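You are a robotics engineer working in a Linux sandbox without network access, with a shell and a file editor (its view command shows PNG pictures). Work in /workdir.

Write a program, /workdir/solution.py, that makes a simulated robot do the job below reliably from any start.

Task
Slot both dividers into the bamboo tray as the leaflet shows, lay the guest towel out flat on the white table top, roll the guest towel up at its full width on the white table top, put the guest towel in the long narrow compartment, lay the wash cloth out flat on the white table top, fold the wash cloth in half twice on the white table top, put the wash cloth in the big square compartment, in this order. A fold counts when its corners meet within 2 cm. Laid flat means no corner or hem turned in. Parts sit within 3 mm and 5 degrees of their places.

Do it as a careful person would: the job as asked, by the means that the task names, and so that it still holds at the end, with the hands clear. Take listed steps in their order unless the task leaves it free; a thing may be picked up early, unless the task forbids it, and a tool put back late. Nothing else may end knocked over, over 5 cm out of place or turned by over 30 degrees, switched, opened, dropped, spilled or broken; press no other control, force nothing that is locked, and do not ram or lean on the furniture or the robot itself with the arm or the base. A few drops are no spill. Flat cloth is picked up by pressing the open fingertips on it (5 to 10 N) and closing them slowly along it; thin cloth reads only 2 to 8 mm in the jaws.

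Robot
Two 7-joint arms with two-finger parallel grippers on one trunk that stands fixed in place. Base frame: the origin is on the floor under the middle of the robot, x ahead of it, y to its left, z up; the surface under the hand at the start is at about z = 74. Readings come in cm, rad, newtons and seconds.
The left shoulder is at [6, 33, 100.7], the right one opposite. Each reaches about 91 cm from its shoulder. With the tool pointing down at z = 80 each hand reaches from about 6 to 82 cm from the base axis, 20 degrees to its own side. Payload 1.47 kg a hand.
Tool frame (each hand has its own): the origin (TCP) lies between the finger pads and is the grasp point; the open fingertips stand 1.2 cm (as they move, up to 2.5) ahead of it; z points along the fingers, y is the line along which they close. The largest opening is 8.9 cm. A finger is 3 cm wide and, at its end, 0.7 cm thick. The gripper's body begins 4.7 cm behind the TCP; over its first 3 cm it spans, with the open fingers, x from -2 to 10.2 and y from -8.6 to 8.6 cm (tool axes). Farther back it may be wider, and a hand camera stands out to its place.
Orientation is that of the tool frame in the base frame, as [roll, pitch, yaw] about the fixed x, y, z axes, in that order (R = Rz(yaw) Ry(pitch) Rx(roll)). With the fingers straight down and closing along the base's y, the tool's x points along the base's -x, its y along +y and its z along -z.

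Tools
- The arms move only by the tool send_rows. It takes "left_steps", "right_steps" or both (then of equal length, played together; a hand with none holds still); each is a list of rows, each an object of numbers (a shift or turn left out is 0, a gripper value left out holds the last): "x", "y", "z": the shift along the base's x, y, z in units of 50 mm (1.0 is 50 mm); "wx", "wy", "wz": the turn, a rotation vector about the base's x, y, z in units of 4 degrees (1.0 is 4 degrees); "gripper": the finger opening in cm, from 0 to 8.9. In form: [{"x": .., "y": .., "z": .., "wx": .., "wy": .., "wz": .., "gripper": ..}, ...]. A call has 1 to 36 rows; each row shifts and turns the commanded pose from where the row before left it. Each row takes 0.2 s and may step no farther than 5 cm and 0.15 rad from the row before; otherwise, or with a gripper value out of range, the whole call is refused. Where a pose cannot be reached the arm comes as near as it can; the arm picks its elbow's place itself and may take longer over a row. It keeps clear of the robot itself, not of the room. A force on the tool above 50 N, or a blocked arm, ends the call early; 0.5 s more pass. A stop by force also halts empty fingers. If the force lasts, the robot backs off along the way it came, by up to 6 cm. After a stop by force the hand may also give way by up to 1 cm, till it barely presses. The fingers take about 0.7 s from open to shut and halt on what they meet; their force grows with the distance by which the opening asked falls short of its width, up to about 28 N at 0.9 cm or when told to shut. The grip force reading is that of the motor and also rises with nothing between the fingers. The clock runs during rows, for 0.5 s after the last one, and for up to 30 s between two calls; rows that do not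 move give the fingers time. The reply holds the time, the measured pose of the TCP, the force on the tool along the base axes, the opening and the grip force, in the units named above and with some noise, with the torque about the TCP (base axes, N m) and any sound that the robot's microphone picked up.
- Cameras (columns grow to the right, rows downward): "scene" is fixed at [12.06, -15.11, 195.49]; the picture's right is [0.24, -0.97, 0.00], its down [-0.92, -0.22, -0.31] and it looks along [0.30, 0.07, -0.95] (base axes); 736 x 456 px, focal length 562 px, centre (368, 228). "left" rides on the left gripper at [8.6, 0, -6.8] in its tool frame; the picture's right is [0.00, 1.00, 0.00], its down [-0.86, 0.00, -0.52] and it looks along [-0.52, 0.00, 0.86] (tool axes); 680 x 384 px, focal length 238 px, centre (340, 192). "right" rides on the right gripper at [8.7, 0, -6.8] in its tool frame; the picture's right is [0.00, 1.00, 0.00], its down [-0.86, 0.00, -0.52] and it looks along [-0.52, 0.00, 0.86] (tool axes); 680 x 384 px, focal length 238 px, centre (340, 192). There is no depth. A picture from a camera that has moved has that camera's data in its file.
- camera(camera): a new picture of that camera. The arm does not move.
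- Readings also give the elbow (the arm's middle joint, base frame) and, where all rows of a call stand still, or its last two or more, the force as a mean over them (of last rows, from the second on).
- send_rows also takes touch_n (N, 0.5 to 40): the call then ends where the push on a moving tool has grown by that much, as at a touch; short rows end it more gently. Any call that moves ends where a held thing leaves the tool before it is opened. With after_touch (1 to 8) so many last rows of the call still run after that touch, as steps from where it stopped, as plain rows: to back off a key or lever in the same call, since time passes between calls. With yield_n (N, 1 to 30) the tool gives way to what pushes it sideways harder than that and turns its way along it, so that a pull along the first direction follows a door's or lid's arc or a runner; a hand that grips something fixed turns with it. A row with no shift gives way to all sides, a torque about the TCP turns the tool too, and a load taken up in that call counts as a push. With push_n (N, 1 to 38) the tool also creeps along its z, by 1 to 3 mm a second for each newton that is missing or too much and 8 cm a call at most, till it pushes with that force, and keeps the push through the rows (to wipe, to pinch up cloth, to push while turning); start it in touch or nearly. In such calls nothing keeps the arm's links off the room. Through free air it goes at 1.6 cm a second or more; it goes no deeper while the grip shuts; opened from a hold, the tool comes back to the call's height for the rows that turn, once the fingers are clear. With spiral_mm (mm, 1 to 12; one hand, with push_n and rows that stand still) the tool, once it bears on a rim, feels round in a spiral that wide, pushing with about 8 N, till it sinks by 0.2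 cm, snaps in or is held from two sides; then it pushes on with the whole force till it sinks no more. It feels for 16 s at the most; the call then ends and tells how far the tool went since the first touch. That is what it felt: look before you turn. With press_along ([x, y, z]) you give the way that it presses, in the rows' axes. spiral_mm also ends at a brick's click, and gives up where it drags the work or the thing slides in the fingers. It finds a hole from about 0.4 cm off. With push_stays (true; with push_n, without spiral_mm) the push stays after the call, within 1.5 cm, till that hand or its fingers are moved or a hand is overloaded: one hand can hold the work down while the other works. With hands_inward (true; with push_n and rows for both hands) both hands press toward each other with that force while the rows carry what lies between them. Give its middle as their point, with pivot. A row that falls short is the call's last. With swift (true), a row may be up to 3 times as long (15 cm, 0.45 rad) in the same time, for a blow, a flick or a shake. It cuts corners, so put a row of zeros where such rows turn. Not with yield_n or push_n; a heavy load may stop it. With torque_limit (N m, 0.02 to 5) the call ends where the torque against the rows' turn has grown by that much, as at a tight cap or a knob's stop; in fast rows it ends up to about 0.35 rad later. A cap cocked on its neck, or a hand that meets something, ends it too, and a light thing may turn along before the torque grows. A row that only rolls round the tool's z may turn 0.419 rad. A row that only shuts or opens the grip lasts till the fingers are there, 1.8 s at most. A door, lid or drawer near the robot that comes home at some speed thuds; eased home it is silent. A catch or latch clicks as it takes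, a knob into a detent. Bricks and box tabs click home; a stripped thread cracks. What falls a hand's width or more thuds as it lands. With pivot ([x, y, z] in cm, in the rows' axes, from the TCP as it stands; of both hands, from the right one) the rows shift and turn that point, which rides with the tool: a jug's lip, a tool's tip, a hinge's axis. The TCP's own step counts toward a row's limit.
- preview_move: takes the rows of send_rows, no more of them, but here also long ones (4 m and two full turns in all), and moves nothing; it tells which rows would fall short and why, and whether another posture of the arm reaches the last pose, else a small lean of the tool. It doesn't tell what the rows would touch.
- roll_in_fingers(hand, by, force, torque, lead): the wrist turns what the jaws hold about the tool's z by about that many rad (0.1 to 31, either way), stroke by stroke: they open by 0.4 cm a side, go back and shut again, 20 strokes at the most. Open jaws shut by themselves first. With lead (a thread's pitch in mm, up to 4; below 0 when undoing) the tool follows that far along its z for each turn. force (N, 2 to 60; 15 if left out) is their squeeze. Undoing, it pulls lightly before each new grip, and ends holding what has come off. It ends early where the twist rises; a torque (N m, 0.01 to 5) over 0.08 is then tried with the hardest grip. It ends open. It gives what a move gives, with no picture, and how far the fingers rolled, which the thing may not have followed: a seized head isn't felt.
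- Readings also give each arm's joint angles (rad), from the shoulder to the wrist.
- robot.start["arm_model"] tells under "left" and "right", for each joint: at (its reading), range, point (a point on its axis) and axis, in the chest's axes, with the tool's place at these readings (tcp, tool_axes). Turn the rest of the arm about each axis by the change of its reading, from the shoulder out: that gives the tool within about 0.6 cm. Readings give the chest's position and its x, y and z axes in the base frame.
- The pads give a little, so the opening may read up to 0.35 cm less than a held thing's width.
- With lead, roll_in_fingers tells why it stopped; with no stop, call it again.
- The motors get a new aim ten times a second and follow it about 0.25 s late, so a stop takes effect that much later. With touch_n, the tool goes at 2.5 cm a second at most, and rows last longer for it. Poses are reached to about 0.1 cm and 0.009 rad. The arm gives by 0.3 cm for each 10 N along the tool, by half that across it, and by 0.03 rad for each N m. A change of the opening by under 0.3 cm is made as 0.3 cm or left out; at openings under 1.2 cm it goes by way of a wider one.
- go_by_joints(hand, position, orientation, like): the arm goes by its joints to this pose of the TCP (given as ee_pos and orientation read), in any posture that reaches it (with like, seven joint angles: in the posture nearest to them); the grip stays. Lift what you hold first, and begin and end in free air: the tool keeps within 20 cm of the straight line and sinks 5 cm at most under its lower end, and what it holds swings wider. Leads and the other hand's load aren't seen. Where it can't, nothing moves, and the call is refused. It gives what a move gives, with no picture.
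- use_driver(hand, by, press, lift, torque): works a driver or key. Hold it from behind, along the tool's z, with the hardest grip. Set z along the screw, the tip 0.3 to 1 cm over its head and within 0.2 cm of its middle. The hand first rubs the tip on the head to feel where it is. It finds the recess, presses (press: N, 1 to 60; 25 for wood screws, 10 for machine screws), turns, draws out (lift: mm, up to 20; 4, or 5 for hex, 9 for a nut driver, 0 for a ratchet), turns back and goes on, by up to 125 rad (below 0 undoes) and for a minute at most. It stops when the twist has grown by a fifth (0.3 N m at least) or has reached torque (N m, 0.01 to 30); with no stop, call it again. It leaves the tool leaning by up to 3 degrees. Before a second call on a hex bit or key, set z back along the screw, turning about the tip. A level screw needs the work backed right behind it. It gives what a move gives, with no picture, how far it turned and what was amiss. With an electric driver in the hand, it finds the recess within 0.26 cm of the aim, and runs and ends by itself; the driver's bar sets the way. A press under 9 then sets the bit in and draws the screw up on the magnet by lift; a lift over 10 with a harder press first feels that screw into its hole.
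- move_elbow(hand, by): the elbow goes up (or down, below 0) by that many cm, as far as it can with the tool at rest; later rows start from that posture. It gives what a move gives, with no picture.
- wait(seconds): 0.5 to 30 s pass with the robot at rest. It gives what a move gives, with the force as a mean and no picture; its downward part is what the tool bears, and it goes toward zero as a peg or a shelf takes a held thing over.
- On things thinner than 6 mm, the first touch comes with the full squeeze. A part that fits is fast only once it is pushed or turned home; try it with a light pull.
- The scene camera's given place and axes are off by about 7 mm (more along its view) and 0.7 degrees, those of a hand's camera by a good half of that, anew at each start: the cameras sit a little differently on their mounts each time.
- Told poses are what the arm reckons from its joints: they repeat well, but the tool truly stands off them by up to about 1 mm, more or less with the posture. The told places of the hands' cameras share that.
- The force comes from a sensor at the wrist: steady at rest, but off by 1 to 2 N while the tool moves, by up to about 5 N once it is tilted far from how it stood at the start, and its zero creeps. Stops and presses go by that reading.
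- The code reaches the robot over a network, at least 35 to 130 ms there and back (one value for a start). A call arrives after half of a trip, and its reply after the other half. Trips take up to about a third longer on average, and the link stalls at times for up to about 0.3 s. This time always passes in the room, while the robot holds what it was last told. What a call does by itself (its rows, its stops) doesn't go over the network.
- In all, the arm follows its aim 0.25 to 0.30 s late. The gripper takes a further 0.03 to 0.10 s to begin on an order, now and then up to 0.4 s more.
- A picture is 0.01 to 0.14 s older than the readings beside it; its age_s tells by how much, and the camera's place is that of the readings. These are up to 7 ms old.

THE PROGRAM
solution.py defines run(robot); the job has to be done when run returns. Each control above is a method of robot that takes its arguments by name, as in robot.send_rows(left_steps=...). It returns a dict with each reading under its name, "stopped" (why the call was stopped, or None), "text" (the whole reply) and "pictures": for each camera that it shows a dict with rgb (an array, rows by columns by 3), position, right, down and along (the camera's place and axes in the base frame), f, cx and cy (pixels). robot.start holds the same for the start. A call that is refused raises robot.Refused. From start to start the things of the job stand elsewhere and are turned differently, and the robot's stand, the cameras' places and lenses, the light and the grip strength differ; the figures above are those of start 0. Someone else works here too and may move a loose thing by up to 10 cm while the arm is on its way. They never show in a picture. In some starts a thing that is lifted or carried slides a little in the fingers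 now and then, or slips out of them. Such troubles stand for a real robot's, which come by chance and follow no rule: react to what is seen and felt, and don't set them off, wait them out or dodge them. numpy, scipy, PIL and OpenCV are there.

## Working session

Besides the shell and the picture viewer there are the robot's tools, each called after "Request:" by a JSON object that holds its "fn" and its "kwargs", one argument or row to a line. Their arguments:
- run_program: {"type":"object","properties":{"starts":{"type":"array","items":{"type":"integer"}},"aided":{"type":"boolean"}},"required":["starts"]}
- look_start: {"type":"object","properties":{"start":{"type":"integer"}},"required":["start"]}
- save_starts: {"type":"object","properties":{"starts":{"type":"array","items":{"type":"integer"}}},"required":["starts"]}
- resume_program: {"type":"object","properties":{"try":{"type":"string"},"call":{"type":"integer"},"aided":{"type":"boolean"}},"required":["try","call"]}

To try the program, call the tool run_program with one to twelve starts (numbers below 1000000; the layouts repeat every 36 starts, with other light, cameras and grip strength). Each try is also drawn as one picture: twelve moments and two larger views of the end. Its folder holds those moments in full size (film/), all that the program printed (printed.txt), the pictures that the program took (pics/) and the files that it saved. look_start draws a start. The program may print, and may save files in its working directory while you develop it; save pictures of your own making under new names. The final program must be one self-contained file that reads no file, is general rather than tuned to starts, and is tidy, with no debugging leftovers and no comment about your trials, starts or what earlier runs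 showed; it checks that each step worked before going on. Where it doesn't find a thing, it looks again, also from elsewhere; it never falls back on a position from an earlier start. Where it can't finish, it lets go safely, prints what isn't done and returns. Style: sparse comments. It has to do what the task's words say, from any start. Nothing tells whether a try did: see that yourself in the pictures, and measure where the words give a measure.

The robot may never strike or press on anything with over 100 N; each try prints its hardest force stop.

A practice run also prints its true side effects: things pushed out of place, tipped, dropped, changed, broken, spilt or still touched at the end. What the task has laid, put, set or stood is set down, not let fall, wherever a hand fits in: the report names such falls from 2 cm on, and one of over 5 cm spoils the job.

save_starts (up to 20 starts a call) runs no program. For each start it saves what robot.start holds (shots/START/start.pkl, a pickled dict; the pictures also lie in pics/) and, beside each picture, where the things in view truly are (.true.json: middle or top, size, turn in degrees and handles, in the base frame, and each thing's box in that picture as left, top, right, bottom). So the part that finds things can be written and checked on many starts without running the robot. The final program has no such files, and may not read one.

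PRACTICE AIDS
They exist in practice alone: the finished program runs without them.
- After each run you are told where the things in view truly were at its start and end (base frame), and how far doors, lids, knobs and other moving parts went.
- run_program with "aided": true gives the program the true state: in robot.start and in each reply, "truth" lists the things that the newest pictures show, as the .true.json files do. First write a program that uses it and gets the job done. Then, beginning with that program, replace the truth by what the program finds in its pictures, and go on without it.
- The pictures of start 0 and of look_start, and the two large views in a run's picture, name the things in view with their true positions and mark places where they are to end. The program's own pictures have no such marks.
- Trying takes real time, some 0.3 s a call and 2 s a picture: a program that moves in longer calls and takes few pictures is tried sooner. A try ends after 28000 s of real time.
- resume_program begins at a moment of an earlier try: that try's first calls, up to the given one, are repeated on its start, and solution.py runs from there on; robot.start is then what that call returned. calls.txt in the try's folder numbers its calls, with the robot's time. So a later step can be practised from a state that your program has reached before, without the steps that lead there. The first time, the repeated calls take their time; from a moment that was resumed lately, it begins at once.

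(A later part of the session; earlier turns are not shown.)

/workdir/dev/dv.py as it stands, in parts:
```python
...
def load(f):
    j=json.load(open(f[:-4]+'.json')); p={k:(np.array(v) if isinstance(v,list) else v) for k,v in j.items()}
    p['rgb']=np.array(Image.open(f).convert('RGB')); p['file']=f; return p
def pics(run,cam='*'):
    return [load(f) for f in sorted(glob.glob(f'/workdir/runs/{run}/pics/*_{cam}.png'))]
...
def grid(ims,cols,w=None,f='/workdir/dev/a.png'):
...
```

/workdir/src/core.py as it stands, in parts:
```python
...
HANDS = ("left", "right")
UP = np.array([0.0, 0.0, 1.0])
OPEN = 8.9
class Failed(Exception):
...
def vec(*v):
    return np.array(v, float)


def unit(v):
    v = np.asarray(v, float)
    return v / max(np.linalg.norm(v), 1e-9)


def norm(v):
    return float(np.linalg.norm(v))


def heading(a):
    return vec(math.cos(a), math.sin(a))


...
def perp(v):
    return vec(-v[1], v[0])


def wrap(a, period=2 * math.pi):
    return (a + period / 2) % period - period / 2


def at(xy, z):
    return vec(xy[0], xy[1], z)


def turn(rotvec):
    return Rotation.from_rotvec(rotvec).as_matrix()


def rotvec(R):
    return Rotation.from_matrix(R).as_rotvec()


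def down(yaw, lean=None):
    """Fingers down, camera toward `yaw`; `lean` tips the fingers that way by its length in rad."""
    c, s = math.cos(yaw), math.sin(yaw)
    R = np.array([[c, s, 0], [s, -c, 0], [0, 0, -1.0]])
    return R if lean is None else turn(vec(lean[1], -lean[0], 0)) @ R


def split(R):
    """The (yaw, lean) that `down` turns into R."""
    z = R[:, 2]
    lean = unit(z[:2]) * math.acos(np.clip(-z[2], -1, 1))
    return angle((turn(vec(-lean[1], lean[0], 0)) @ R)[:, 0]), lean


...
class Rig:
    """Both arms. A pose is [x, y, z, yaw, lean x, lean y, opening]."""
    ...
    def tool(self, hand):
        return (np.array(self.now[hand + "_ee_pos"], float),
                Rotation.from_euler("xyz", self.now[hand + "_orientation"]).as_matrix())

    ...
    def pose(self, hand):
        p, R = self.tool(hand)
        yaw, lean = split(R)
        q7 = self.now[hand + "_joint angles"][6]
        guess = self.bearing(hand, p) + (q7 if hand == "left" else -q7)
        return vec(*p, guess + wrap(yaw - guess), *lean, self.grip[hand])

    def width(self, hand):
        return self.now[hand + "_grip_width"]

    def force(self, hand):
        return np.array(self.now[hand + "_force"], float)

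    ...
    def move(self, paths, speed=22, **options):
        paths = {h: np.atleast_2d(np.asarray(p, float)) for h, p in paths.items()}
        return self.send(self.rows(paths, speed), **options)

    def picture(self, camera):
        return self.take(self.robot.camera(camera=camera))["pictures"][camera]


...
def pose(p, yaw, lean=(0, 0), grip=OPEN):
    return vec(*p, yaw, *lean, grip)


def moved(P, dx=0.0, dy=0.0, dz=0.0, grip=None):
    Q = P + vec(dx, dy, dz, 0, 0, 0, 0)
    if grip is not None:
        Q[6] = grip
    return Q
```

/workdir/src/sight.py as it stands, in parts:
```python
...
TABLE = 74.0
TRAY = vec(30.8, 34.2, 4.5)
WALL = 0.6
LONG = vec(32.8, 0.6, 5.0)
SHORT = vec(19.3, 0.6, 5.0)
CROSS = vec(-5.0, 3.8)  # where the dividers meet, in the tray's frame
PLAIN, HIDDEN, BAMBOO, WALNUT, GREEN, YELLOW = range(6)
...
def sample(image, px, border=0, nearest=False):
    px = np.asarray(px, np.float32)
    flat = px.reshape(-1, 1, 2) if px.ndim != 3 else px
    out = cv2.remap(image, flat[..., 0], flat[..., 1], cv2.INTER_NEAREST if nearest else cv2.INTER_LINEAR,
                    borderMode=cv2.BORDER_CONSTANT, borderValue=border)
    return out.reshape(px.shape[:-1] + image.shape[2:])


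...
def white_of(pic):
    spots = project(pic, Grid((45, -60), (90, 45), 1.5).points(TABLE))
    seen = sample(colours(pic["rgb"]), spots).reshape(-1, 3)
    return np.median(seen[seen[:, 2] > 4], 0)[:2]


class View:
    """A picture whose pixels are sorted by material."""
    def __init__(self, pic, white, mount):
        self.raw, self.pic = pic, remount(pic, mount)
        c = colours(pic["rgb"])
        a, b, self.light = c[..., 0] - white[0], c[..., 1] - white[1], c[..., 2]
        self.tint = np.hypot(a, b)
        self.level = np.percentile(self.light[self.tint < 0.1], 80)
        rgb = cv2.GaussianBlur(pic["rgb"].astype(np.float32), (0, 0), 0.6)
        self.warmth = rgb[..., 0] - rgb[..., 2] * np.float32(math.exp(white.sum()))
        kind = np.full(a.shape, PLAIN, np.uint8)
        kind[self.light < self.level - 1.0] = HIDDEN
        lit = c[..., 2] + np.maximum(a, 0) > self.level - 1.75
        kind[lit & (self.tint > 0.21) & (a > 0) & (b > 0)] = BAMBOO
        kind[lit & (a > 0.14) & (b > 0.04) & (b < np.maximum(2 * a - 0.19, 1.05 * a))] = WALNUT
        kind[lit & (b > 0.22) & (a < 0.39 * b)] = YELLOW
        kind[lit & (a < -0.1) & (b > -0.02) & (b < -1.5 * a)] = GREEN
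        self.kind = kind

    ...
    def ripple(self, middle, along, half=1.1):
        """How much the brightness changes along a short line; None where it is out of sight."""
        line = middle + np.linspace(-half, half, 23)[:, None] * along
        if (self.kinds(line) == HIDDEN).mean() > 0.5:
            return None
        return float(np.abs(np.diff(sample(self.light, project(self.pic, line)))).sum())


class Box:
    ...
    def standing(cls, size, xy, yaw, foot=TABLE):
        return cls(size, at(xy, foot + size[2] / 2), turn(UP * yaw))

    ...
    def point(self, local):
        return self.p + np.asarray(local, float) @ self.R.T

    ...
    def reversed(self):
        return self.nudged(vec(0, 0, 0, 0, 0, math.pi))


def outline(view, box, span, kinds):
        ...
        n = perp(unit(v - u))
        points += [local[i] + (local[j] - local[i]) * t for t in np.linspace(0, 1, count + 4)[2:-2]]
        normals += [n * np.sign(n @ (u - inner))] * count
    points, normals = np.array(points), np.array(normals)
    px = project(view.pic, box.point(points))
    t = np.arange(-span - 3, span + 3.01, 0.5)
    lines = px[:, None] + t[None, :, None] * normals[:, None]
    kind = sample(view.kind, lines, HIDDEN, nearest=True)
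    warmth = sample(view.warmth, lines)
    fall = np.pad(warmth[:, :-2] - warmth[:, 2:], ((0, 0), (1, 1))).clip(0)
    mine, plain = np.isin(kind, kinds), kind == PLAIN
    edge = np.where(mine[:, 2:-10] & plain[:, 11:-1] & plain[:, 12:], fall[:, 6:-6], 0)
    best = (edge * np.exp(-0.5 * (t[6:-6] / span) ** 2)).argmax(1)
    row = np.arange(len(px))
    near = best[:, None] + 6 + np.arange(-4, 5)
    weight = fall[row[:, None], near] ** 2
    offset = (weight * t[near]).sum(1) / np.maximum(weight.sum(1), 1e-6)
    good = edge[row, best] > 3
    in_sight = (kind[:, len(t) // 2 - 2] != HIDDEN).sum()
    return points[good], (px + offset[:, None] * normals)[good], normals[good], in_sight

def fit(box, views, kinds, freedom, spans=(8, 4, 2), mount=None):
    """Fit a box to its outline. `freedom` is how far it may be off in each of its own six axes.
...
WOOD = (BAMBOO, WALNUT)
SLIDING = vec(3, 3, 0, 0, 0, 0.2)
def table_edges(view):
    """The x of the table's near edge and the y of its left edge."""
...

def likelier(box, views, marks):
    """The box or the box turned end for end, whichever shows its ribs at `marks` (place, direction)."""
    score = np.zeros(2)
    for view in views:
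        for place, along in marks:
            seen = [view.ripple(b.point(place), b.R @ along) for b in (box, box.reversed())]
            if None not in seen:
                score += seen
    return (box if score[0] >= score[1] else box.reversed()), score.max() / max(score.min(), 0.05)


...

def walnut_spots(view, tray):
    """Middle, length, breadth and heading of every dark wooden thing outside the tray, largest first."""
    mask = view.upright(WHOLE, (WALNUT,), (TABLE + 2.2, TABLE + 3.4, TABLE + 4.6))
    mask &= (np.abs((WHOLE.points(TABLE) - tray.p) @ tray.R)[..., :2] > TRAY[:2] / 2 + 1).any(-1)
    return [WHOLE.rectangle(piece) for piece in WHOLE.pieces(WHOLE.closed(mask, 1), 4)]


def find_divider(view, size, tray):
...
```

```bash
cd /workdir; python3 - <<'E'
s=open('src/sight.py').read()
s=s.replace('''        self.warmth = rgb[..., 0] - rgb[..., 2] * np.float32(math.exp(white.sum()))
''','''        self.warmth = rgb[..., 0] - rgb[..., 2] * np.float32(math.exp(white.sum()))
        self.shade = -rgb[..., 1]
''')
a=s.index('    warmth = sample(view.warmth'); b=s.index('    best = (edge')
s=s[:a]+'''    mine, behind = np.isin(kind, kinds), (kind == PLAIN) | (kind == BAMBOO) & (BAMBOO not in kinds)
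    on_wood = (kind[:, -6:] == BAMBOO).all(1, keepdims=True) & (BAMBOO not in kinds)
    behind &= (kind == BAMBOO) == on_wood
    signal = np.where(on_wood, sample(view.shade, lines), sample(view.warmth, lines))
    fall = np.pad(signal[:, :-2] - signal[:, 2:], ((0, 0), (1, 1))).clip(0)
    edge = np.where(mine[:, 2:-10] & behind[:, 11:-1] & behind[:, 12:], fall[:, 6:-6], 0)
'''+s[b:]
a=s.index('def likelier'); b=s.index('def walnut_spots')
s=s[:a]+'''def rib_scores(box, views, marks):
    """How plainly ribs show at `marks` (place, direction), for the box and for the box turned end for end."""
    seen = [[view.ripple(b.point(place), b.R @ along) for b in (box, box.reversed())]
            for view in views for place, along in marks]
    return np.mean([pair for pair in seen if None not in pair] or [[0, 0]], 0)


def right_way_tray(tray, views):
    x, y, _ = TRAY / 2 - WALL - 0.45
    scores = rib_scores(tray, views, [(vec(CROSS[0], y, 2), vec(1, 0, 0)), (vec(CROSS[0], -y, 2), vec(1, 0, 0)),
                                      (vec(x, CROSS[1], 2), vec(0, 1, 0))])
    if scores.max() > 2 * scores.min():
        return tray if scores[0] > scores[1] else tray.reversed()
    return None


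def right_way_long(box, views):
    """The long divider with its ribs on its -y face. Ribs that do not show are on the far face."""
    scores = rib_scores(box, views, [(vec(CROSS[1], -0.85, 1.3), vec(1, 0, 0))])
    if scores.max() > max(0.55, 2 * scores.min()):
        return box if scores[0] > scores[1] else box.reversed()
    return box if (views[-1].pic["position"] - box.p) @ box.R[:, 1] > 0 else box.reversed()


'''+s[b:]
open('src/sight.py','w').write(s)
E
cat > src/bench.py <<'E'
from sight import *

# ---------------------------------------------------------------- looking and travelling

EYE = vec(8.65, 0, -6.8)
GAZE = 0.54  # the lean at which a hand's camera looks straight down
REST = {"left": vec(28, 60, 106), "right": vec(28, -62, 106)}


def eye_pose(eye, yaw, tilt=0.0, grip=OPEN):
    """The pose that has the camera at `eye`, looking down and `tilt` toward `yaw`."""
    lean = heading(yaw) * (GAZE + tilt)
    return pose(eye - down(yaw, lean) @ EYE, yaw, lean, grip)


def frame(P):
    return P[:3], down(P[3], P[4:6])


class Bench(Rig):
    """The arms with their cameras, and what is known of the table."""

    def __init__(self, robot):
        super().__init__(robot)
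        self.white, self.mount = {}, {h: np.zeros(6) for h in HANDS}
        self.tray = self.near = self.left = None

    def slack(self, hand, P):
        return self.arms[hand].slack(*frame(P))

    def twist(self, hand, P):
        return abs(P[3] - self.bearing(hand, P))

    def yaw(self, hand, p, a, period=2 * math.pi):
        """The heading `a`, give or take whole periods, that turns the wrist least."""
        middle = self.bearing(hand, p)
        return middle + wrap(a - middle, period)

    def within_reach(self, hand, P, margin=1.5):
        P = P.copy()
        while self.slack(hand, P) < margin:
            P[:2] += unit(self.arms[hand].shoulder[:2] - P[:2]) * 0.5
        return P

    def go(self, paths, speed=24):
        """A move through free air."""
        stop = self.move(paths, speed)
        if stop and "out of reach" not in stop:
            raise Failed("a move was stopped: " + stop)

    def settle(self, paths):
        for _ in range(2):
            if any(norm(self.pose(h)[:3] - P[:3]) + 16 * norm(self.pose(h)[3:6] - P[3:6]) > 0.06
                   for h, P in paths.items()):
                self.go(paths, 8)

    def travel(self, goals, height=90, speed=24):
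        """Up to `height` if lower, across, and down to the goals."""
        paths = {}
        for hand, goal in goals.items():
            here = self.pose(hand)
            paths[hand] = [self.within_reach(hand, moved(P, dz=max(height - P[2], 0)), 0.3) for P in (here, goal)] + [goal]
        self.go(paths, speed)

    def rest_pose(self, hand):
        return pose(REST[hand], self.bearing(hand, REST[hand]))

    def rest(self, *hands):
        self.travel({h: self.rest_pose(h) for h in hands}, 96)

    def see(self, hand):
        pic = self.picture(hand)
        if hand not in self.white:
            self.white[hand] = white_of(pic)
        return View(pic, self.white[hand], self.mount[hand])

    def look(self, hand, P, height=92):
        self.travel({hand: self.within_reach(hand, P)}, height)
        self.send({hand: [{}]})
        return self.see(hand)

    def look_down(self, hand, xy, height=34, yaw=None):
        """A view from nearly straight above `xy`, clear of the fingers."""
        yaw = self.bearing(hand, xy) if yaw is None else yaw
        return self.look(hand, eye_pose(at(xy - heading(yaw) * 0.2 * height, TABLE + height), yaw))

    def overviews(self, hand):
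        """Wide views of the table, one after another, for as long as they are wanted."""
        side = 1 if hand == "left" else -1
        for x, y, tilt in ((42, 30, 0.2), (34, 45, 0.2), (55, 10, 0.2), (40, 20, -0.1)):
            yield self.look(hand, eye_pose(vec(x, side * y, 125), 0, tilt), 104)

    def survey(self):
        self.travel({h: eye_pose(vec(42, y, 125), 0, 0.2) for h, y in zip(HANDS, (30, -30))}, 108)
        for view in self.overviews("left"):
            self.near, self.left = table_edges(view)
            if self.near and self.left:
                break
        else:
            raise Failed("the table's edges were not found")
        self.find_tray()
        self.rest("left")
        self.calibrate()

    def find_tray(self):
        for view in self.overviews("right"):
            self.tray = find_tray(view)
            if self.tray:
                return view
        raise Failed("the tray was not found")

    def calibrate(self):
        """Find how each camera sits on its hand, and the tray's exact place, from views all round the tray."""
        for _ in range(3):
            middle, bearing = self.tray.p[:2], self.bearing("right", self.tray.p)
            views = [self.look("right", pose(at(middle + heading(bearing + a) * 5.5, z), bearing + a))
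                     for a, z in ((-2.1, 106), (-0.3, 93), (2.1, 104))]
            views.append(self.look_down("right", middle, 42))
            tray, share, mount = fit(self.tray, views, WOOD, SLIDING, (16, 8, 4, 2, 2), np.zeros(6))
            tray = right_way_tray(tray, views)
            if tray and share > 0.75:
                self.tray, self.mount["right"] = tray, mount
                return
            self.find_tray()
        raise Failed("the tray could not be measured")

    def track_tray(self, view):
        """Bring the tray's place up to date. False if the view does not show it clearly."""
        tray, share, _ = fit(self.tray, [view], WOOD, SLIDING, (10, 5, 2))
        if share > 0.55:
            self.tray = tray
        return share > 0.55

    def refind_tray(self):
        """Look for the tray afresh, wherever it has been moved to."""
        old = self.tray
        view = self.find_tray()
        self.tray = self.tray if abs(wrap(self.tray.yaw - old.yaw)) < math.pi / 2 else self.tray.reversed()
        self.track_tray(view)
E
cat > src/wood.py <<'E'
from bench import *

# ---------------------------------------------------------------- dividers

FLOOR = TABLE + WALL
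RIM = TABLE + TRAY[2]


def seat(tray, size):
    """Where a divider belongs. The short one's x points at the tray's wall."""
    if size is LONG:
        return Box.standing(size, tray.point(vec(CROSS[0], 0, 0)), tray.yaw + math.pi / 2, FLOOR)
    middle = (CROSS[0] + LONG[1] / 2 + TRAY[0] / 2 - WALL) / 2
    return Box.standing(size, tray.point(vec(middle, CROSS[1], 0)), tray.yaw, FLOOR)


class Slotter:
    """Takes a divider with the right hand and slots it into the tray."""

    def __init__(self, bench, size, name):
        self.b, self.size, self.name = bench, size, name
        self.held = None  # the divider in the tool's frame

    def locate(self):
        b = self.b
        for view in b.overviews("right"):
            spots = walnut_spots(view, b.tray)
            for middle, _, _, yaw in sorted(spots, key=lambda s: abs(s[1] - self.size[0]))[:2]:
                across = b.yaw("right", middle, yaw + math.pi / 2, math.pi)
                close = b.look("right", eye_pose(at(middle - heading(across) * 3, 106), across + 0.15))
                box = find_divider(close, self.size, b.tray)
                if box:
                    return right_way_long(box, [close]) if self.size is LONG else box
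        raise Failed(f"the {self.name} was not found")

    def grasp_pose(self, box):
        """Over the divider's middle, leaning only as far as the reach demands."""
        b = self.b
        goal = seat(b.tray, self.size)
        turns = [wrap(goal.yaw - box.yaw)] + [wrap(goal.yaw - box.yaw + math.pi)] * (self.size is SHORT)
        options = []
        for yaw in (b.yaw("right", box.p, box.yaw), b.yaw("right", box.p, box.yaw + math.pi)):
            for by in turns:
                end = b.yaw("right", goal.p, yaw + by)
                options.append((max(abs(yaw - b.bearing("right", box.p)), abs(end - b.bearing("right", goal.p))), yaw))
        yaw = min(options)[1]
        away = perp(heading(yaw)) * np.sign(perp(heading(yaw)) @ (box.p - b.arms["right"].shoulder)[:2])
        for lean in np.arange(0, 0.85, 0.02):
            bite = at(box.p, box.p[2] + 1.0)
            P = pose(bite - down(yaw, away * lean)[:, 2] * 1.3, yaw, away * lean, 3.2 + 1.5 * lean)
            if b.slack("right", P) > 0.5:
                return P
        raise Failed(f"the {self.name} is out of reach")

    def pick(self):
        b = self.b
        for _ in range(4):
            box = self.locate()
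            P = self.grasp_pose(box)
            back = -frame(P)[1][:, 2]
            view = b.look("right", moved(P, *(back * 10), grip=OPEN))
            seen, share, _ = fit(box, [view], (WALNUT,), vec(0.15, 1, 0.1, 0, 0, 0.03), (8, 4, 2))
            if share < 0.4 or norm(seen.p - box.p) > 0.8:
                continue
            P = self.grasp_pose(seen)
            b.go({"right": moved(P, *(back * 5))})
            b.settle({"right": moved(P, *(back * 5))})
            if b.move({"right": P}, 5, touch_n=5):
                b.go({"right": moved(P, *(back * 10))})
                continue
            b.send({"right": [{"gripper": g} for g in (2.0, 1.2, 0.0, 0.0)]})
            if not 0.2 < b.width("right") < 0.9:
                b.go({"right": [P, moved(P, *(back * 10))]}, 10)
                continue
            self.take_hold(seen)
            P = b.pose("right")
            b.go({"right": moved(P, *(back * 3))}, 5)
            b.go({"right": b.within_reach("right", moved(P, *(back * 12)))}, 15)
            return
        raise Failed(f"the {self.name} could not be picked up")

    def take_hold(self, box):
        """The jaws turn the divider into their own plane and leave its bottom edge where it stood."""
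        p, R = self.b.tool("right")
        foot = (box.point(vec(0, 0, -self.size[2] / 2)) - p) @ R
        level = box.R[:, 0] @ R
        x = unit(level * vec(1, 0, 1))
        z = unit(-UP + x * x[2])
        self.held = Box(self.size, vec(foot[0], 0, foot[2]) + z * self.size[2] / 2, np.array([x, np.cross(z, x), z]).T)

    def in_hand(self):
        p, R = self.b.tool("right")
        return Box(self.size, p + R @ self.held.p, R @ self.held.R)

    def hand_for(self, box):
        R = box.R @ self.held.R.T
        p = box.p - R @ self.held.p
        yaw, lean = split(R)
        return pose(p, self.b.yaw("right", p, yaw), lean, 0)

    def remeasure(self, view):
        """See how the divider sits in the jaws."""
        box, share, _ = fit(self.in_hand(), [view], (WALNUT,), vec(0.05, 0.2, 0.5, 0, 0.05, 0.01), (12, 6, 3, 2))
        p, R = self.b.tool("right")
        self.held = Box(self.size, (box.p - p) @ R, R.T @ box.R)
        return share

    def stages(self):
        """Hand poses: one end over its slot, in it, against the wall, level, and home."""
        goal = seat(self.b.tray, self.size)
        end = 1 if self.size is SHORT else np.sign(self.held.R[0, 0])
        pitch, dip = (0.16 if self.size is SHORT else 0.075), 1.3
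        pivot = vec(end * self.size[0] / 2, 0, dip - self.size[2] / 2)

        def stage(inset, z, tilt):
            R = goal.R @ turn(vec(0, end * tilt, 0))
            spot = at(goal.point(pivot - vec(end * inset, 0, 0)), z)
            return self.hand_for(Box(self.size, spot - R @ pivot, R))

        return (stage(0.2, RIM + dip + 2, pitch), stage(0.2, RIM, pitch), stage(-0.15, RIM, pitch),
                stage(-0.1, RIM - 0.2, 0), stage(0, FLOOR + dip, 0))

    def carry(self):
        b = self.b
        if self.size is SHORT:
            twists = []
            for self.held in (self.held.reversed(), self.held):
                twists.append((b.twist("right", self.stages()[0]), self.held))
            self.held = min(twists, key=lambda t: t[0])[1]
        here, over = b.pose("right"), self.stages()[0]
        clear = pose(vec(min(here[0], b.near + 22), here[1], 92), here[3], grip=0)
        b.go({"right": [clear, moved(over, dz=92 - over[2])]}, 18)

    def holds(self):
        return self.b.width("right") > 0.2

    def insert(self):
        b = self.b
        for _ in range(4):
            over = self.stages()[0]
            view = b.look("right", moved(over, dz=92 - over[2]))
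            if not self.holds():
                return False
            self.remeasure(view)
            if not b.track_tray(view):
                b.refind_tray()
                continue
            over, entered, pushed, level, home = self.stages()
            b.go({"right": over}, 15)
            b.settle({"right": over})
            if not (b.move({"right": entered}, 3, touch_n=5) or b.move({"right": pushed}, 2, touch_n=12)
                    or b.move({"right": level}, 1.5, touch_n=8)):
                b.move({"right": moved(home, dz=-1)}, 3, touch_n=12)
                if b.pose("right")[2] < home[2] + 0.35:
                    P = b.pose("right")
                    b.go({"right": [moved(P, grip=1.5), moved(P, grip=3), moved(P, grip=3), moved(P, dz=6, grip=3)]}, 12)
                    return True
            b.go({"right": moved(b.pose("right"), dz=6)}, 6)
        raise Failed(f"the {self.name} does not go into its slots")

    def seated(self):
        b = self.b
        view = b.look_down("right", b.tray.p[:2], 36)
        if not b.track_tray(view):
            b.refind_tray()
            view = b.look_down("right", b.tray.p[:2], 36)
            b.track_tray(view)
        goal = seat(b.tray, self.size)
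        top = np.linspace(-1, 1, 40)[:, None] * vec(self.size[0] / 2 - 0.5, 0, 0) + UP * (self.size[2] / 2 - 0.2)
        kinds = view.kinds(goal.point(top))
        return (kinds[kinds != HIDDEN] == WALNUT).mean() > 0.8

    def run(self):
        for _ in range(4):
            self.pick()
            self.carry()
            if self.insert() and self.seated():
                return
        raise Failed(f"the {self.name} is not in its slots")
E
cat > dev/hooks.py <<'E'
import sys; sys.path[:0]=['/workdir/src','/workdir/dev']
import numpy as np, math, pickle, time, functools, traceback
import core
from core import *
np.set_printoptions(precision=2,suppress=True,linewidth=200)
LOG=open('log.txt','a',buffering=1)
RIG=[None]
def log(*a):
    t=RIG[0].now.get('t',0) if RIG[0] else 0
    print(f'[{CALLS[0]} {t:.0f}s]',*a,file=LOG)
CALLS=[0]
def truth(rig=None): return {t['name']:t for t in (rig or RIG[0]).now.get('truth',[])}
_take=Rig.take
def take(self,r):
    RIG[0]=self; CALLS[0]+=1
    r=_take(self,r)
    for k in r:
        if 'sound' in k or 'heard' in k: log('SOUND',k,r[k])
    return r
Rig.take=take
_send=Rig.send
def send(self,rows,**o):
    r=_send(self,rows,**o)
    if r: log('STOP',o,r[:110],*[(self.pose(h)[:3],self.force(h)) for h in rows])
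    return r
Rig.send=send
def fmt(v):
    if hasattr(v,'yaw') and hasattr(v,'size'): return f'Box({v.p},{math.degrees(v.yaw):.1f})'
    if isinstance(v,(float,np.floating)): return f'{v:.2f}'
    if isinstance(v,(tuple,list)): return '('+', '.join(fmt(x) for x in v[:8])+')'
    s=str(v); return type(v).__name__ if ' object at ' in s or len(s)>150 else s
def trace(owner,name,after=None):
    f=getattr(owner,name)
    @functools.wraps(f)
    def g(*a,**k):
        r=f(*a,**k); log(name,'->',fmt(r),after(*a,**k) if after else ''); return r
    setattr(owner,name,g)
def resume(robot):
    if 'arm_model' not in robot.start or 'left_ee_pos' not in robot.start:
        s=robot.wait(seconds=0.5); s['arm_model']=pickle.load(open('/workdir/shots/0/start.pkl','rb'))['arm_model']; robot.start=s
E
cat > solution.py <<'E'
import sys; sys.path[:0]=['/workdir/dev']
from hooks import *
from wood import *
import wood,bench
def tr(n):
    t=truth().get(n); return (t['centre'],t['yaw'],t['tilt']) if t else None
def inhand(s,*a):
    b=s.in_hand(); return f"held {s.held.p} {np.degrees(rotvec(s.held.R@np.diag([np.sign(s.held.R[0,0]),-np.sign(s.held.R[0,0]),-1])))} w {s.b.width('right')} est {fmt(b)} true {tr(s.name)}"
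for n in ('locate',): trace(Slotter,n,lambda s:tr(s.name))
trace(Slotter,'grasp_pose'); trace(Slotter,'take_hold',inhand); trace(Slotter,'remeasure',inhand); trace(Slotter,'insert'); trace(Slotter,'seated',lambda s:(tr(s.name),fmt(seat(s.b.tray,s.size))))
trace(Bench,'calibrate',lambda b:(fmt(b.tray),tr('bamboo tray'),b.mount['right'])); trace(Bench,'track_tray',lambda b,v:(fmt(b.tray),tr('bamboo tray')))
import sight; trace(sight,'rib_scores')
def run(robot):
    b=Bench(robot)
    try:
        b.survey()
        for size,name in ((LONG,'long divider'),(SHORT,'short divider')): Slotter(b,size,name).run()
    except Failed as e: print('FAILED',e); log('FAILED',e)
E
```

```text
(no output)
```

Request:
{"fn": "run_program", "kwargs": {
  "starts": [0,3,22],
  "aided": true
}}

```text
start 0: the program ran to its end; ended at 61 s after 37 calls; force stops 0; side effects: none; picture: runs/023_start0/film.png
truly, at the start (base frame, cm): bamboo tray middle [51.0, -46.8, 76.2], turned 173.0 degrees; long divider middle [62.0, -7.1, 76.9], turned -108.0 degrees; short divider middle [57.7, -5.6, 76.9], turned -108.0 degrees; guest towel middle [42.9, 31.3, 76.1], its own corners [[31.7, 27.8, 74.5], [45.3, 20.8, 76.9], [54.7, 21.0, 74.8], [34.2, 34.5, 78.6]], 29% lying open; white table top top [64.0, -5.0, 74.0], turned -90.0 degrees; long narrow compartment top [61.0, -47.9, 74.6], turned 173.0 degrees; wash cloth middle [69.7, 21.9, 76.0], its own corners [[74.3, 9.0, 74.3], [72.3, 23.0, 74.3], [72.8, 32.5, 74.3], [59.4, 19.0, 74.8]], 32% lying open; big square compartment top [46.8, -39.7, 74.6], turned 173.0 degrees; divider rack middle [59.8, -7.1, 74.9], turned -108.0 degrees; leaflet middle [84.8, -44.9, 87.3], turned -91.0 degrees
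truly, at the end (base frame, cm): bamboo tray middle [51.0, -46.8, 76.2], turned 173.0 degrees; long divider middle [54.4, -40.3, 79.5], turned -100.0 degrees; short divider middle [57.7, -5.6, 76.9], turned -108.0 degrees; guest towel middle [42.9, 31.3, 76.1], its own corners [[31.7, 27.8, 74.5], [45.3, 20.8, 76.9], [54.7, 21.0, 74.8], [34.2, 34.5, 78.6]], 29% lying open; white table top top [64.0, -5.0, 74.0], turned -90.0 degrees; long narrow compartment top [61.0, -47.9, 74.6], turned 173.0 degrees; wash cloth middle [69.7, 21.9, 76.0], its own corners [[74.3, 9.0, 74.3], [72.3, 23.0, 74.3], [72.8, 32.5, 74.3], [59.4, 19.0, 74.8]], 32% lying open; big square compartment top [46.8, -39.7, 74.6], turned 173.0 degrees; leaflet middle [84.8, -44.9, 87.3], turned -91.0 degrees; divider rack middle [59.8, -7.1, 74.9], turned -108.0 degrees
FAILED a move was stopped: stopped in row 16 (right hand): the held thing left the tool; the commanded pose is now the measured one

start 3: the program ran to its end; ended at 121 s after 82 calls; force stops 0; side effects: none; picture: runs/023_start3/film.png
truly, at the start (base frame, cm): bamboo tray middle [53.1, -46.8, 76.2], turned 176.0 degrees; long divider middle [77.8, -7.2, 76.9], turned -72.0 degrees; short divider middle [73.5, -8.6, 76.9], turned -72.0 degrees; guest towel middle [47.3, 29.7, 76.2], its own corners [[36.3, 25.3, 74.4], [46.4, 20.2, 76.1], [60.4, 20.1, 74.4], [39.2, 32.9, 78.7]], 28% lying open; white table top top [69.0, -5.0, 74.0], turned -90.0 degrees; long narrow compartment top [63.1, -47.5, 74.6], turned 176.0 degrees; wash cloth middle [80.4, 25.1, 75.9], its own corners [[88.5, 14.1, 74.3], [82.2, 26.8, 74.3], [80.7, 36.1, 74.3], [70.0, 19.3, 74.9]], 34% lying open; big square compartment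 top [48.5, -40.0, 74.6], turned 176.0 degrees; divider rack middle [76.1, -8.5, 74.9], turned -72.0 degrees; leaflet middle [90.3, -47.1, 87.3], turned -94.0 degrees
truly, at the end (base frame, cm): bamboo tray middle [53.1, -46.5, 76.2], turned 176.0 degrees; long divider middle [57.7, -46.9, 77.1], turned -94.0 degrees; short divider middle [47.9, -50.0, 77.1], turned 176.0 degrees; guest towel middle [47.3, 29.7, 76.2], its own corners [[36.3, 25.3, 74.4], [46.4, 20.2, 76.1], [60.4, 20.1, 74.4], [39.2, 32.9, 78.7]], 28% lying open; white table top top [69.0, -5.0, 74.0], turned -90.0 degrees; long narrow compartment top [63.1, -47.2, 74.6], turned 176.0 degrees; wash cloth middle [80.4, 25.1, 75.9], its own corners [[88.5, 14.1, 74.3], [82.2, 26.8, 74.3], [80.7, 36.1, 74.3], [70.0, 19.3, 74.9]], 34% lying open; big square compartment top [48.5, -39.7, 74.6], turned 176.0 degrees

start 22: the program ran to its end; ended at 126 s after 82 calls; force stops 0; side effects: none; picture: runs/023_start22/film.png
truly, at the start (base frame, cm): bamboo tray middle [51.4, -50.9, 76.2], turned 3.0 degrees; long divider middle [77.6, -14.1, 76.5], turned 86.0 degrees; short divider middle [61.6, -17.9, 76.9], turned -112.0 degrees; guest towel middle [43.4, 24.2, 76.2], its own corners [[32.5, 20.1, 74.5], [42.8, 14.6, 76.3], [56.6, 14.9, 74.5], [34.7, 26.4, 79.3]], 28% lying open; white table top top [64.0, -15.0, 74.0], turned -90.0 degrees; long narrow compartment top [41.3, -51.4, 74.6], turned 3.0 degrees; wash cloth middle [71.6, 15.8, 75.9], its own corners [[78.6, 4.5, 74.3], [73.8, 17.3, 74.3], [71.9, 26.9, 74.3], [61.3, 10.7, 74.8]], 32% lying open; big square compartment top [56.8, -57.1, 74.6], turned 3.0 degrees; divider rack middle [63.6, -19.5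, 74.9], turned -112.0 degrees
truly, at the end (base frame, cm): bamboo tray middle [51.4, -50.9, 76.2], turned 3.0 degrees; long divider middle [46.8, -51.2, 77.1], turned 93.0 degrees; short divider middle [56.2, -46.9, 77.1], turned -177.0 degrees; guest towel middle [43.4, 24.2, 76.2], its own corners [[32.5, 20.1, 74.5], [42.8, 14.6, 76.3], [56.6, 14.9, 74.5], [34.7, 26.4, 79.3]], 28% lying open; white table top top [64.0, -15.0, 74.0], turned -90.0 degrees; long narrow compartment top [41.3, -51.4, 74.6], turned 3.0 degrees; wash cloth middle [71.6, 15.8, 75.9], its own corners [[78.6, 4.5, 74.3], [73.8, 17.3, 74.3], [71.9, 26.9, 74.3], [61.3, 10.7, 74.8]], 32% lying open; big square compartment top [56.8, -57.1, 74.6], turned 3.0 degrees; leaflet middle [81.6, -57.6, 87.3], turned -95.0 degrees
```

```bash
cd /workdir; for s in 0 3; do echo == $s; cat runs/023_start$s/log.txt | sed 's/  */ /g' | cut -c1-230; done; ls runs/023_start0/film
```

```text
== 0
[20 36s] rib_scores -> [3.33 0.12] 
[20 36s] calibrate -> None ('Box([ 50.96 -46.87 76.25],173.2)', ([51.0, -46.8, 76.2], 173.0, 0), array([ 0.03, 0.02, -0. , 0. , -0. , 0. ]))
[26 42s] rib_scores -> [0.81 2.29] 
[26 42s] locate -> Box([62.3 -7.31 76.95],-108.7) ([62.0, -7.1, 76.9], -108.0, 0)
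[26 42s] grasp_pose -> [62.3 -7.31 79.25 1.25 0. -0. 3.2 ] 
[29 47s] grasp_pose -> [62.37 -7.33 79.24 1.25 0. -0. 3.2 ] 
[34 55s] take_hold -> None held [0.01 0. 2.3 ] [0. 0.06 0. ] w 0.6 est Box([62.4 -7.34 76.94],-108.3) true ([62.1, -7.1, 76.9], -108.0, 0)
[37 61s] SOUND heard thud
[37 61s] STOP {} stopped in row 16 (right hand): the held thing left the tool; the commanded pose is now the measured one (array([ 55.97, -47.17, 92.05]), array([0. , 0.1, 0.1]))
[37 61s] FAILED a move was stopped: stopped in row 16 (right hand): the held thing left the tool; the commanded pose is now the measured one
== 3
[20 35s] rib_scores -> [2.71 0.12] 
[20 35s] calibrate -> None ('Box([ 53.14 -46.66 76.25],175.5)', ([53.1, -46.8, 76.2], 176.0, 0), array([-0.08, 0.66, -0.17, 0. , -0. , 0. ]))
[26 41s] rib_scores -> [0.15 1.52] 
[26 41s] locate -> Box([78.35 -7.04 76.77],-72.2) ([77.8, -7.2, 76.9], -72.0, 0)
[26 41s] grasp_pose -> [78.1 -7.11 79.05 1.88 0.19 0.06 3.5 ] 
[29 46s] grasp_pose -> [78.1 -7.09 79.01 1.88 0.19 0.06 3.5 ] 
[34 53s] take_hold -> None held [-0.02 0. 2.29] [ 0. -0.34 0. ] w 0.61 est Box([78.53 -6.96 76.83],-72.6) true ([78.1, -7.1, 76.9], -73.0, 11)
[40 62s] remeasure -> 0.38 held [-0.02 0.11 2.55] [-0. -0.02 0.45] w 0.61 est Box([ 58.19 -47.27 89.42],-94.9) true ([57.7, -47.2, 89.6], -94.0, 5)
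[40 62s] track_tray -> True ('Box([ 53.17 -46.58 76.25],175.4)', ([53.1, -46.8, 76.2], 176.0, 0))
[47 71s] STOP {'touch_n': 12} stopped in row 6 (right hand): the force on the tool changed by as much as was asked; the commanded pose now l (array([ 58.12, -46.97, 79.48]), array([ 0.2, -0.5, 0.2]))
[48 73s] insert -> True 
[51 78s] track_tray -> True ('Box([ 53.18 -46.43 76.25],175.8)', ([53.1, -46.5, 76.2], 176.0, 0))
[51 78s] seated -> True (([57.7, -46.9, 77.1], -94.0, 0), 'Box([ 58.17 -46.8 77.1 ],-94.2)')
[57 84s] locate -> Box([73.94 -8.37 76.77],107.1) ([73.8, -8.5, 76.9], -73.0, 0)
[57 84s] grasp_pose -> [73.91 -8.37 79.07 1.87 0.02 0.01 3.23] 
[60 89s] grasp_pose -> [73.91 -8.27 79.14 1.87 0.02 0.01 3.23] 
[65 96s] take_hold -> None held [-0.07 0. 2.27] [ 0. -0. 0.] w 0.61 est Box([73.98 -8.25 76.84],107.0) true ([74.0, -8.4, 76.9], -73.0, 1)
[71 106s] remeasure -> 0.62 held [-0.07 0.04 2.37] [-0. 2.23 0.35] w 0.61 est Box([ 47.7 -49.87 89.63],175.3) true ([47.6, -49.9, 89.8], 176.0, 9)
[71 106s] track_tray -> True ('Box([ 53.26 -46.46 76.25],175.7)', ([53.1, -46.5, 76.2], 176.0, 0))
[78 115s] STOP {'touch_n': 12} stopped in row 6 (right hand): the force on the tool changed by as much as was asked; the commanded pose now l (array([ 48.17, -49.93, 79.28]), array([-0.4, 0.1, 1.2]))
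[79 118s] insert -> True 
[82 120s] track_tray -> True ('Box([ 53.12 -46.46 76.25],175.7)', ([53.1, -46.5, 76.2], 176.0, 0))
[82 120s] seated -> True (([47.9, -50.0, 77.1], 176.0, 0), 'Box([ 47.8 -49.87 77.1 ],175.7)')
00_0s.png
01_7s.png
02_14s.png
03_19s.png
04_25s.png
05_30s.png
06_36s.png
07_41s.png
08_47s.png
09_53s.png
10_61s.png
11_61s.png
```

View /workdir/runs/023_start0/film.png

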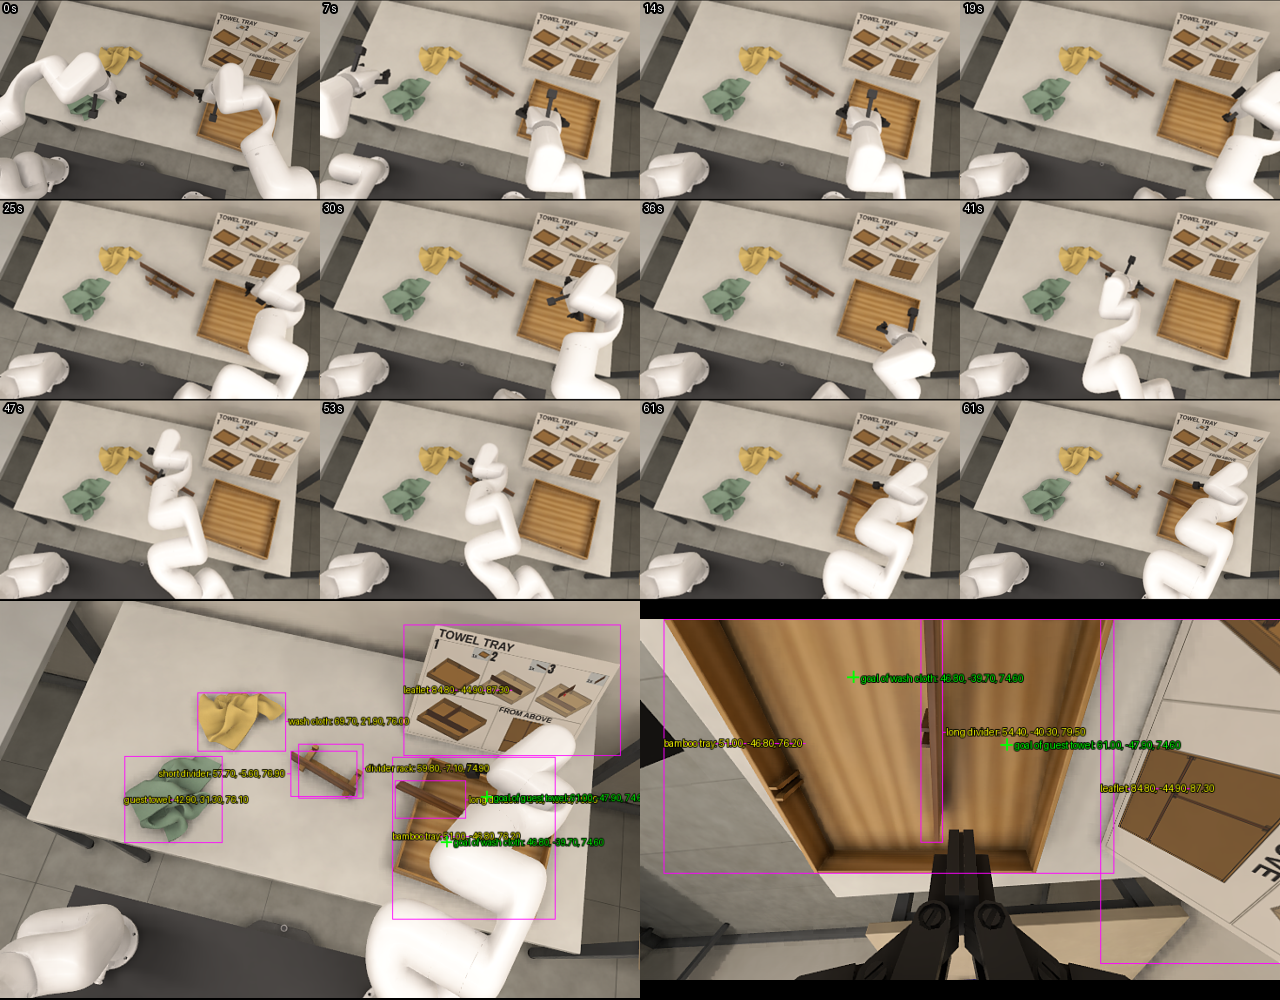

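```bash
cd /workdir; cat runs/023_start22/log.txt | sed 's/  */ /g' | cut -c1-230 | egrep 'hold|reme|STOP|rib'; cat > /tmp/a.py <<'E'
import sys; sys.path.insert(0,'/workdir/dev')
from t_wood import *
ims=[]
for s in (3,22):
    P=pics(f'023_start{s}','right'); w=white_of(P[1])
    print([p['file'][-13:-10] for p in P])
    for k in (8,9,14,10):
        v=View(P[k],w,np.zeros(6)); ims.append(v.pic['rgb'])
grid(ims,3,600)
E
python3 /tmp/a.py
```

```text
[20 36s] rib_scores -> [0.15 3.07] 
[26 43s] rib_scores -> [1.84 0.13] 
[34 57s] take_hold -> None held [-0.01 0. 2.28] [0. 0.04 0. ] w 0.59 est Box([ 77.34 -14.08 76.57],86.5) true ([77.7, -14.2, 76.5], 87.0, 4)
[40 66s] remeasure -> 0.32 held [-0.01 0.07 2.54] [ 0. -0.58 0.01] w 0.59 est Box([ 46.47 -51.22 89.4 ],93.3) true ([46.8, -51.3, 89.6], 93.0, 4)
[47 76s] STOP {'touch_n': 12} stopped in row 6 (right hand): the force on the tool changed by as much as was asked; the commanded pose now l (array([ 46.4 , -51.17, 79.42]), array([ 0.1, -0.1, -0.1]))
[65 103s] take_hold -> None held [-0.04 0. 2.28] [ 0. -0.11 0. ] w 0.59 est Box([ 61.61 -17.93 76.88],68.3) true ([61.6, -17.9, 76.9], -112.0, 0)
[71 111s] remeasure -> 0.53 held [-0.04 0.02 2.35] [-0. -0.72 0.1 ] w 0.59 est Box([ 56.18 -46.8 89.65],3.4) true ([56.2, -46.8, 89.7], -177.0, 9)
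[78 121s] STOP {'touch_n': 12} stopped in row 6 (right hand): the force on the tool changed by as much as was asked; the commanded pose now l (array([ 56.21, -46.87, 79.36]), array([-0.4, 0.3, 0.6]))
['000', '008', '014', '018', '022', '026', '029', '033', '037', '050', '063', '067', '070', '074', '087', '100']
['000', '008', '014', '018', '022', '026', '029', '033', '037', '050', '064', '067', '071', '075', '088', '101']
```

View /workdir/dev/a.png

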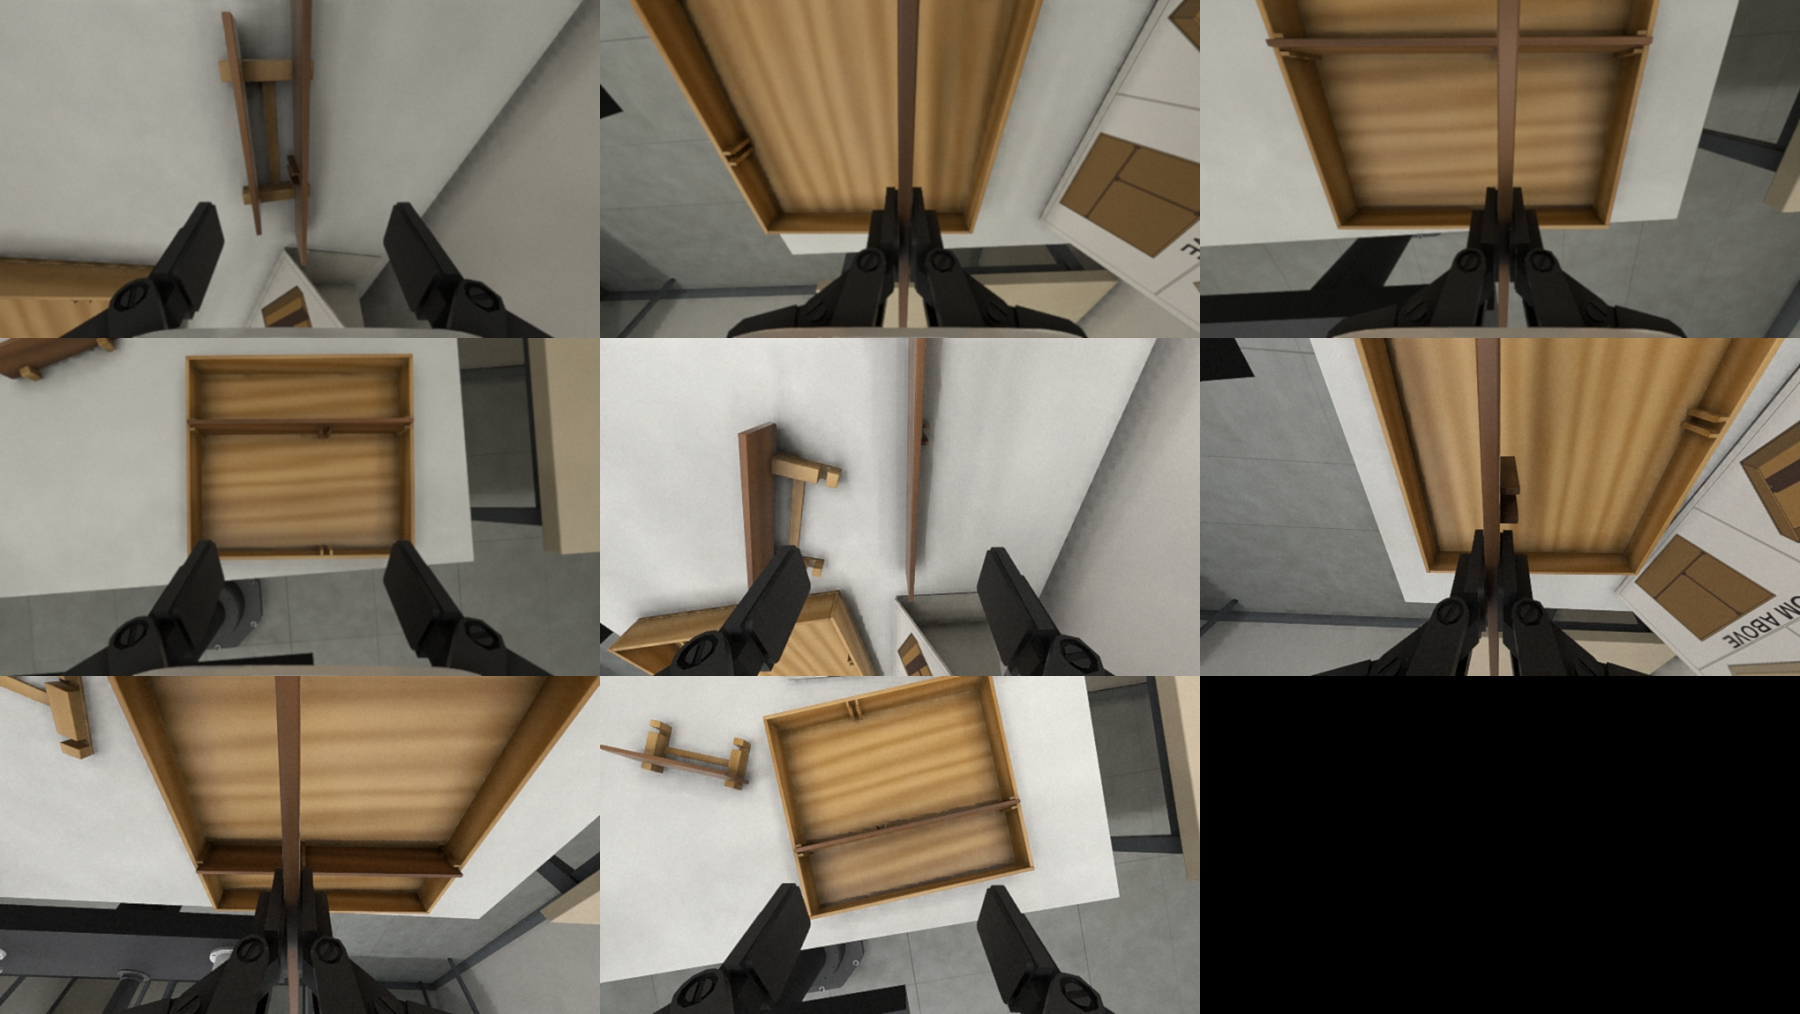

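```bash
cd /workdir; sed -i 's/vec(0.05, 0.2, 0.5, 0, 0.05, 0.01), (12, 6, 3, 2))/vec(0, 0.2, 0, 0, 0, 0.01), (12, 6, 3, 2))/' src/wood.py
cat >> solution.py <<'E'
    if any(k in open('log.txt').read() for k in ('left the tool',)):
        b.go({'right':moved(b.pose('right'),dz=8,grip=OPEN)})
        next(b.overviews('right')); n=min(('long divider','short divider'),key=lambda n:n!=name); t=truth()[n]; log('DROP',t)
        c=vec(*t['centre'][:2]); a=b.yaw('right',c,math.radians(t['yaw']+90),math.pi)
        b.look_down('right',c,32,a+.15); b.look('right',pose(at(c+heading(a+1.57)*3,98),a+1.57)); b.look('right',eye_pose(at(c-heading(a)*16,100),a,.4))
E
```

```text
(no output)
```

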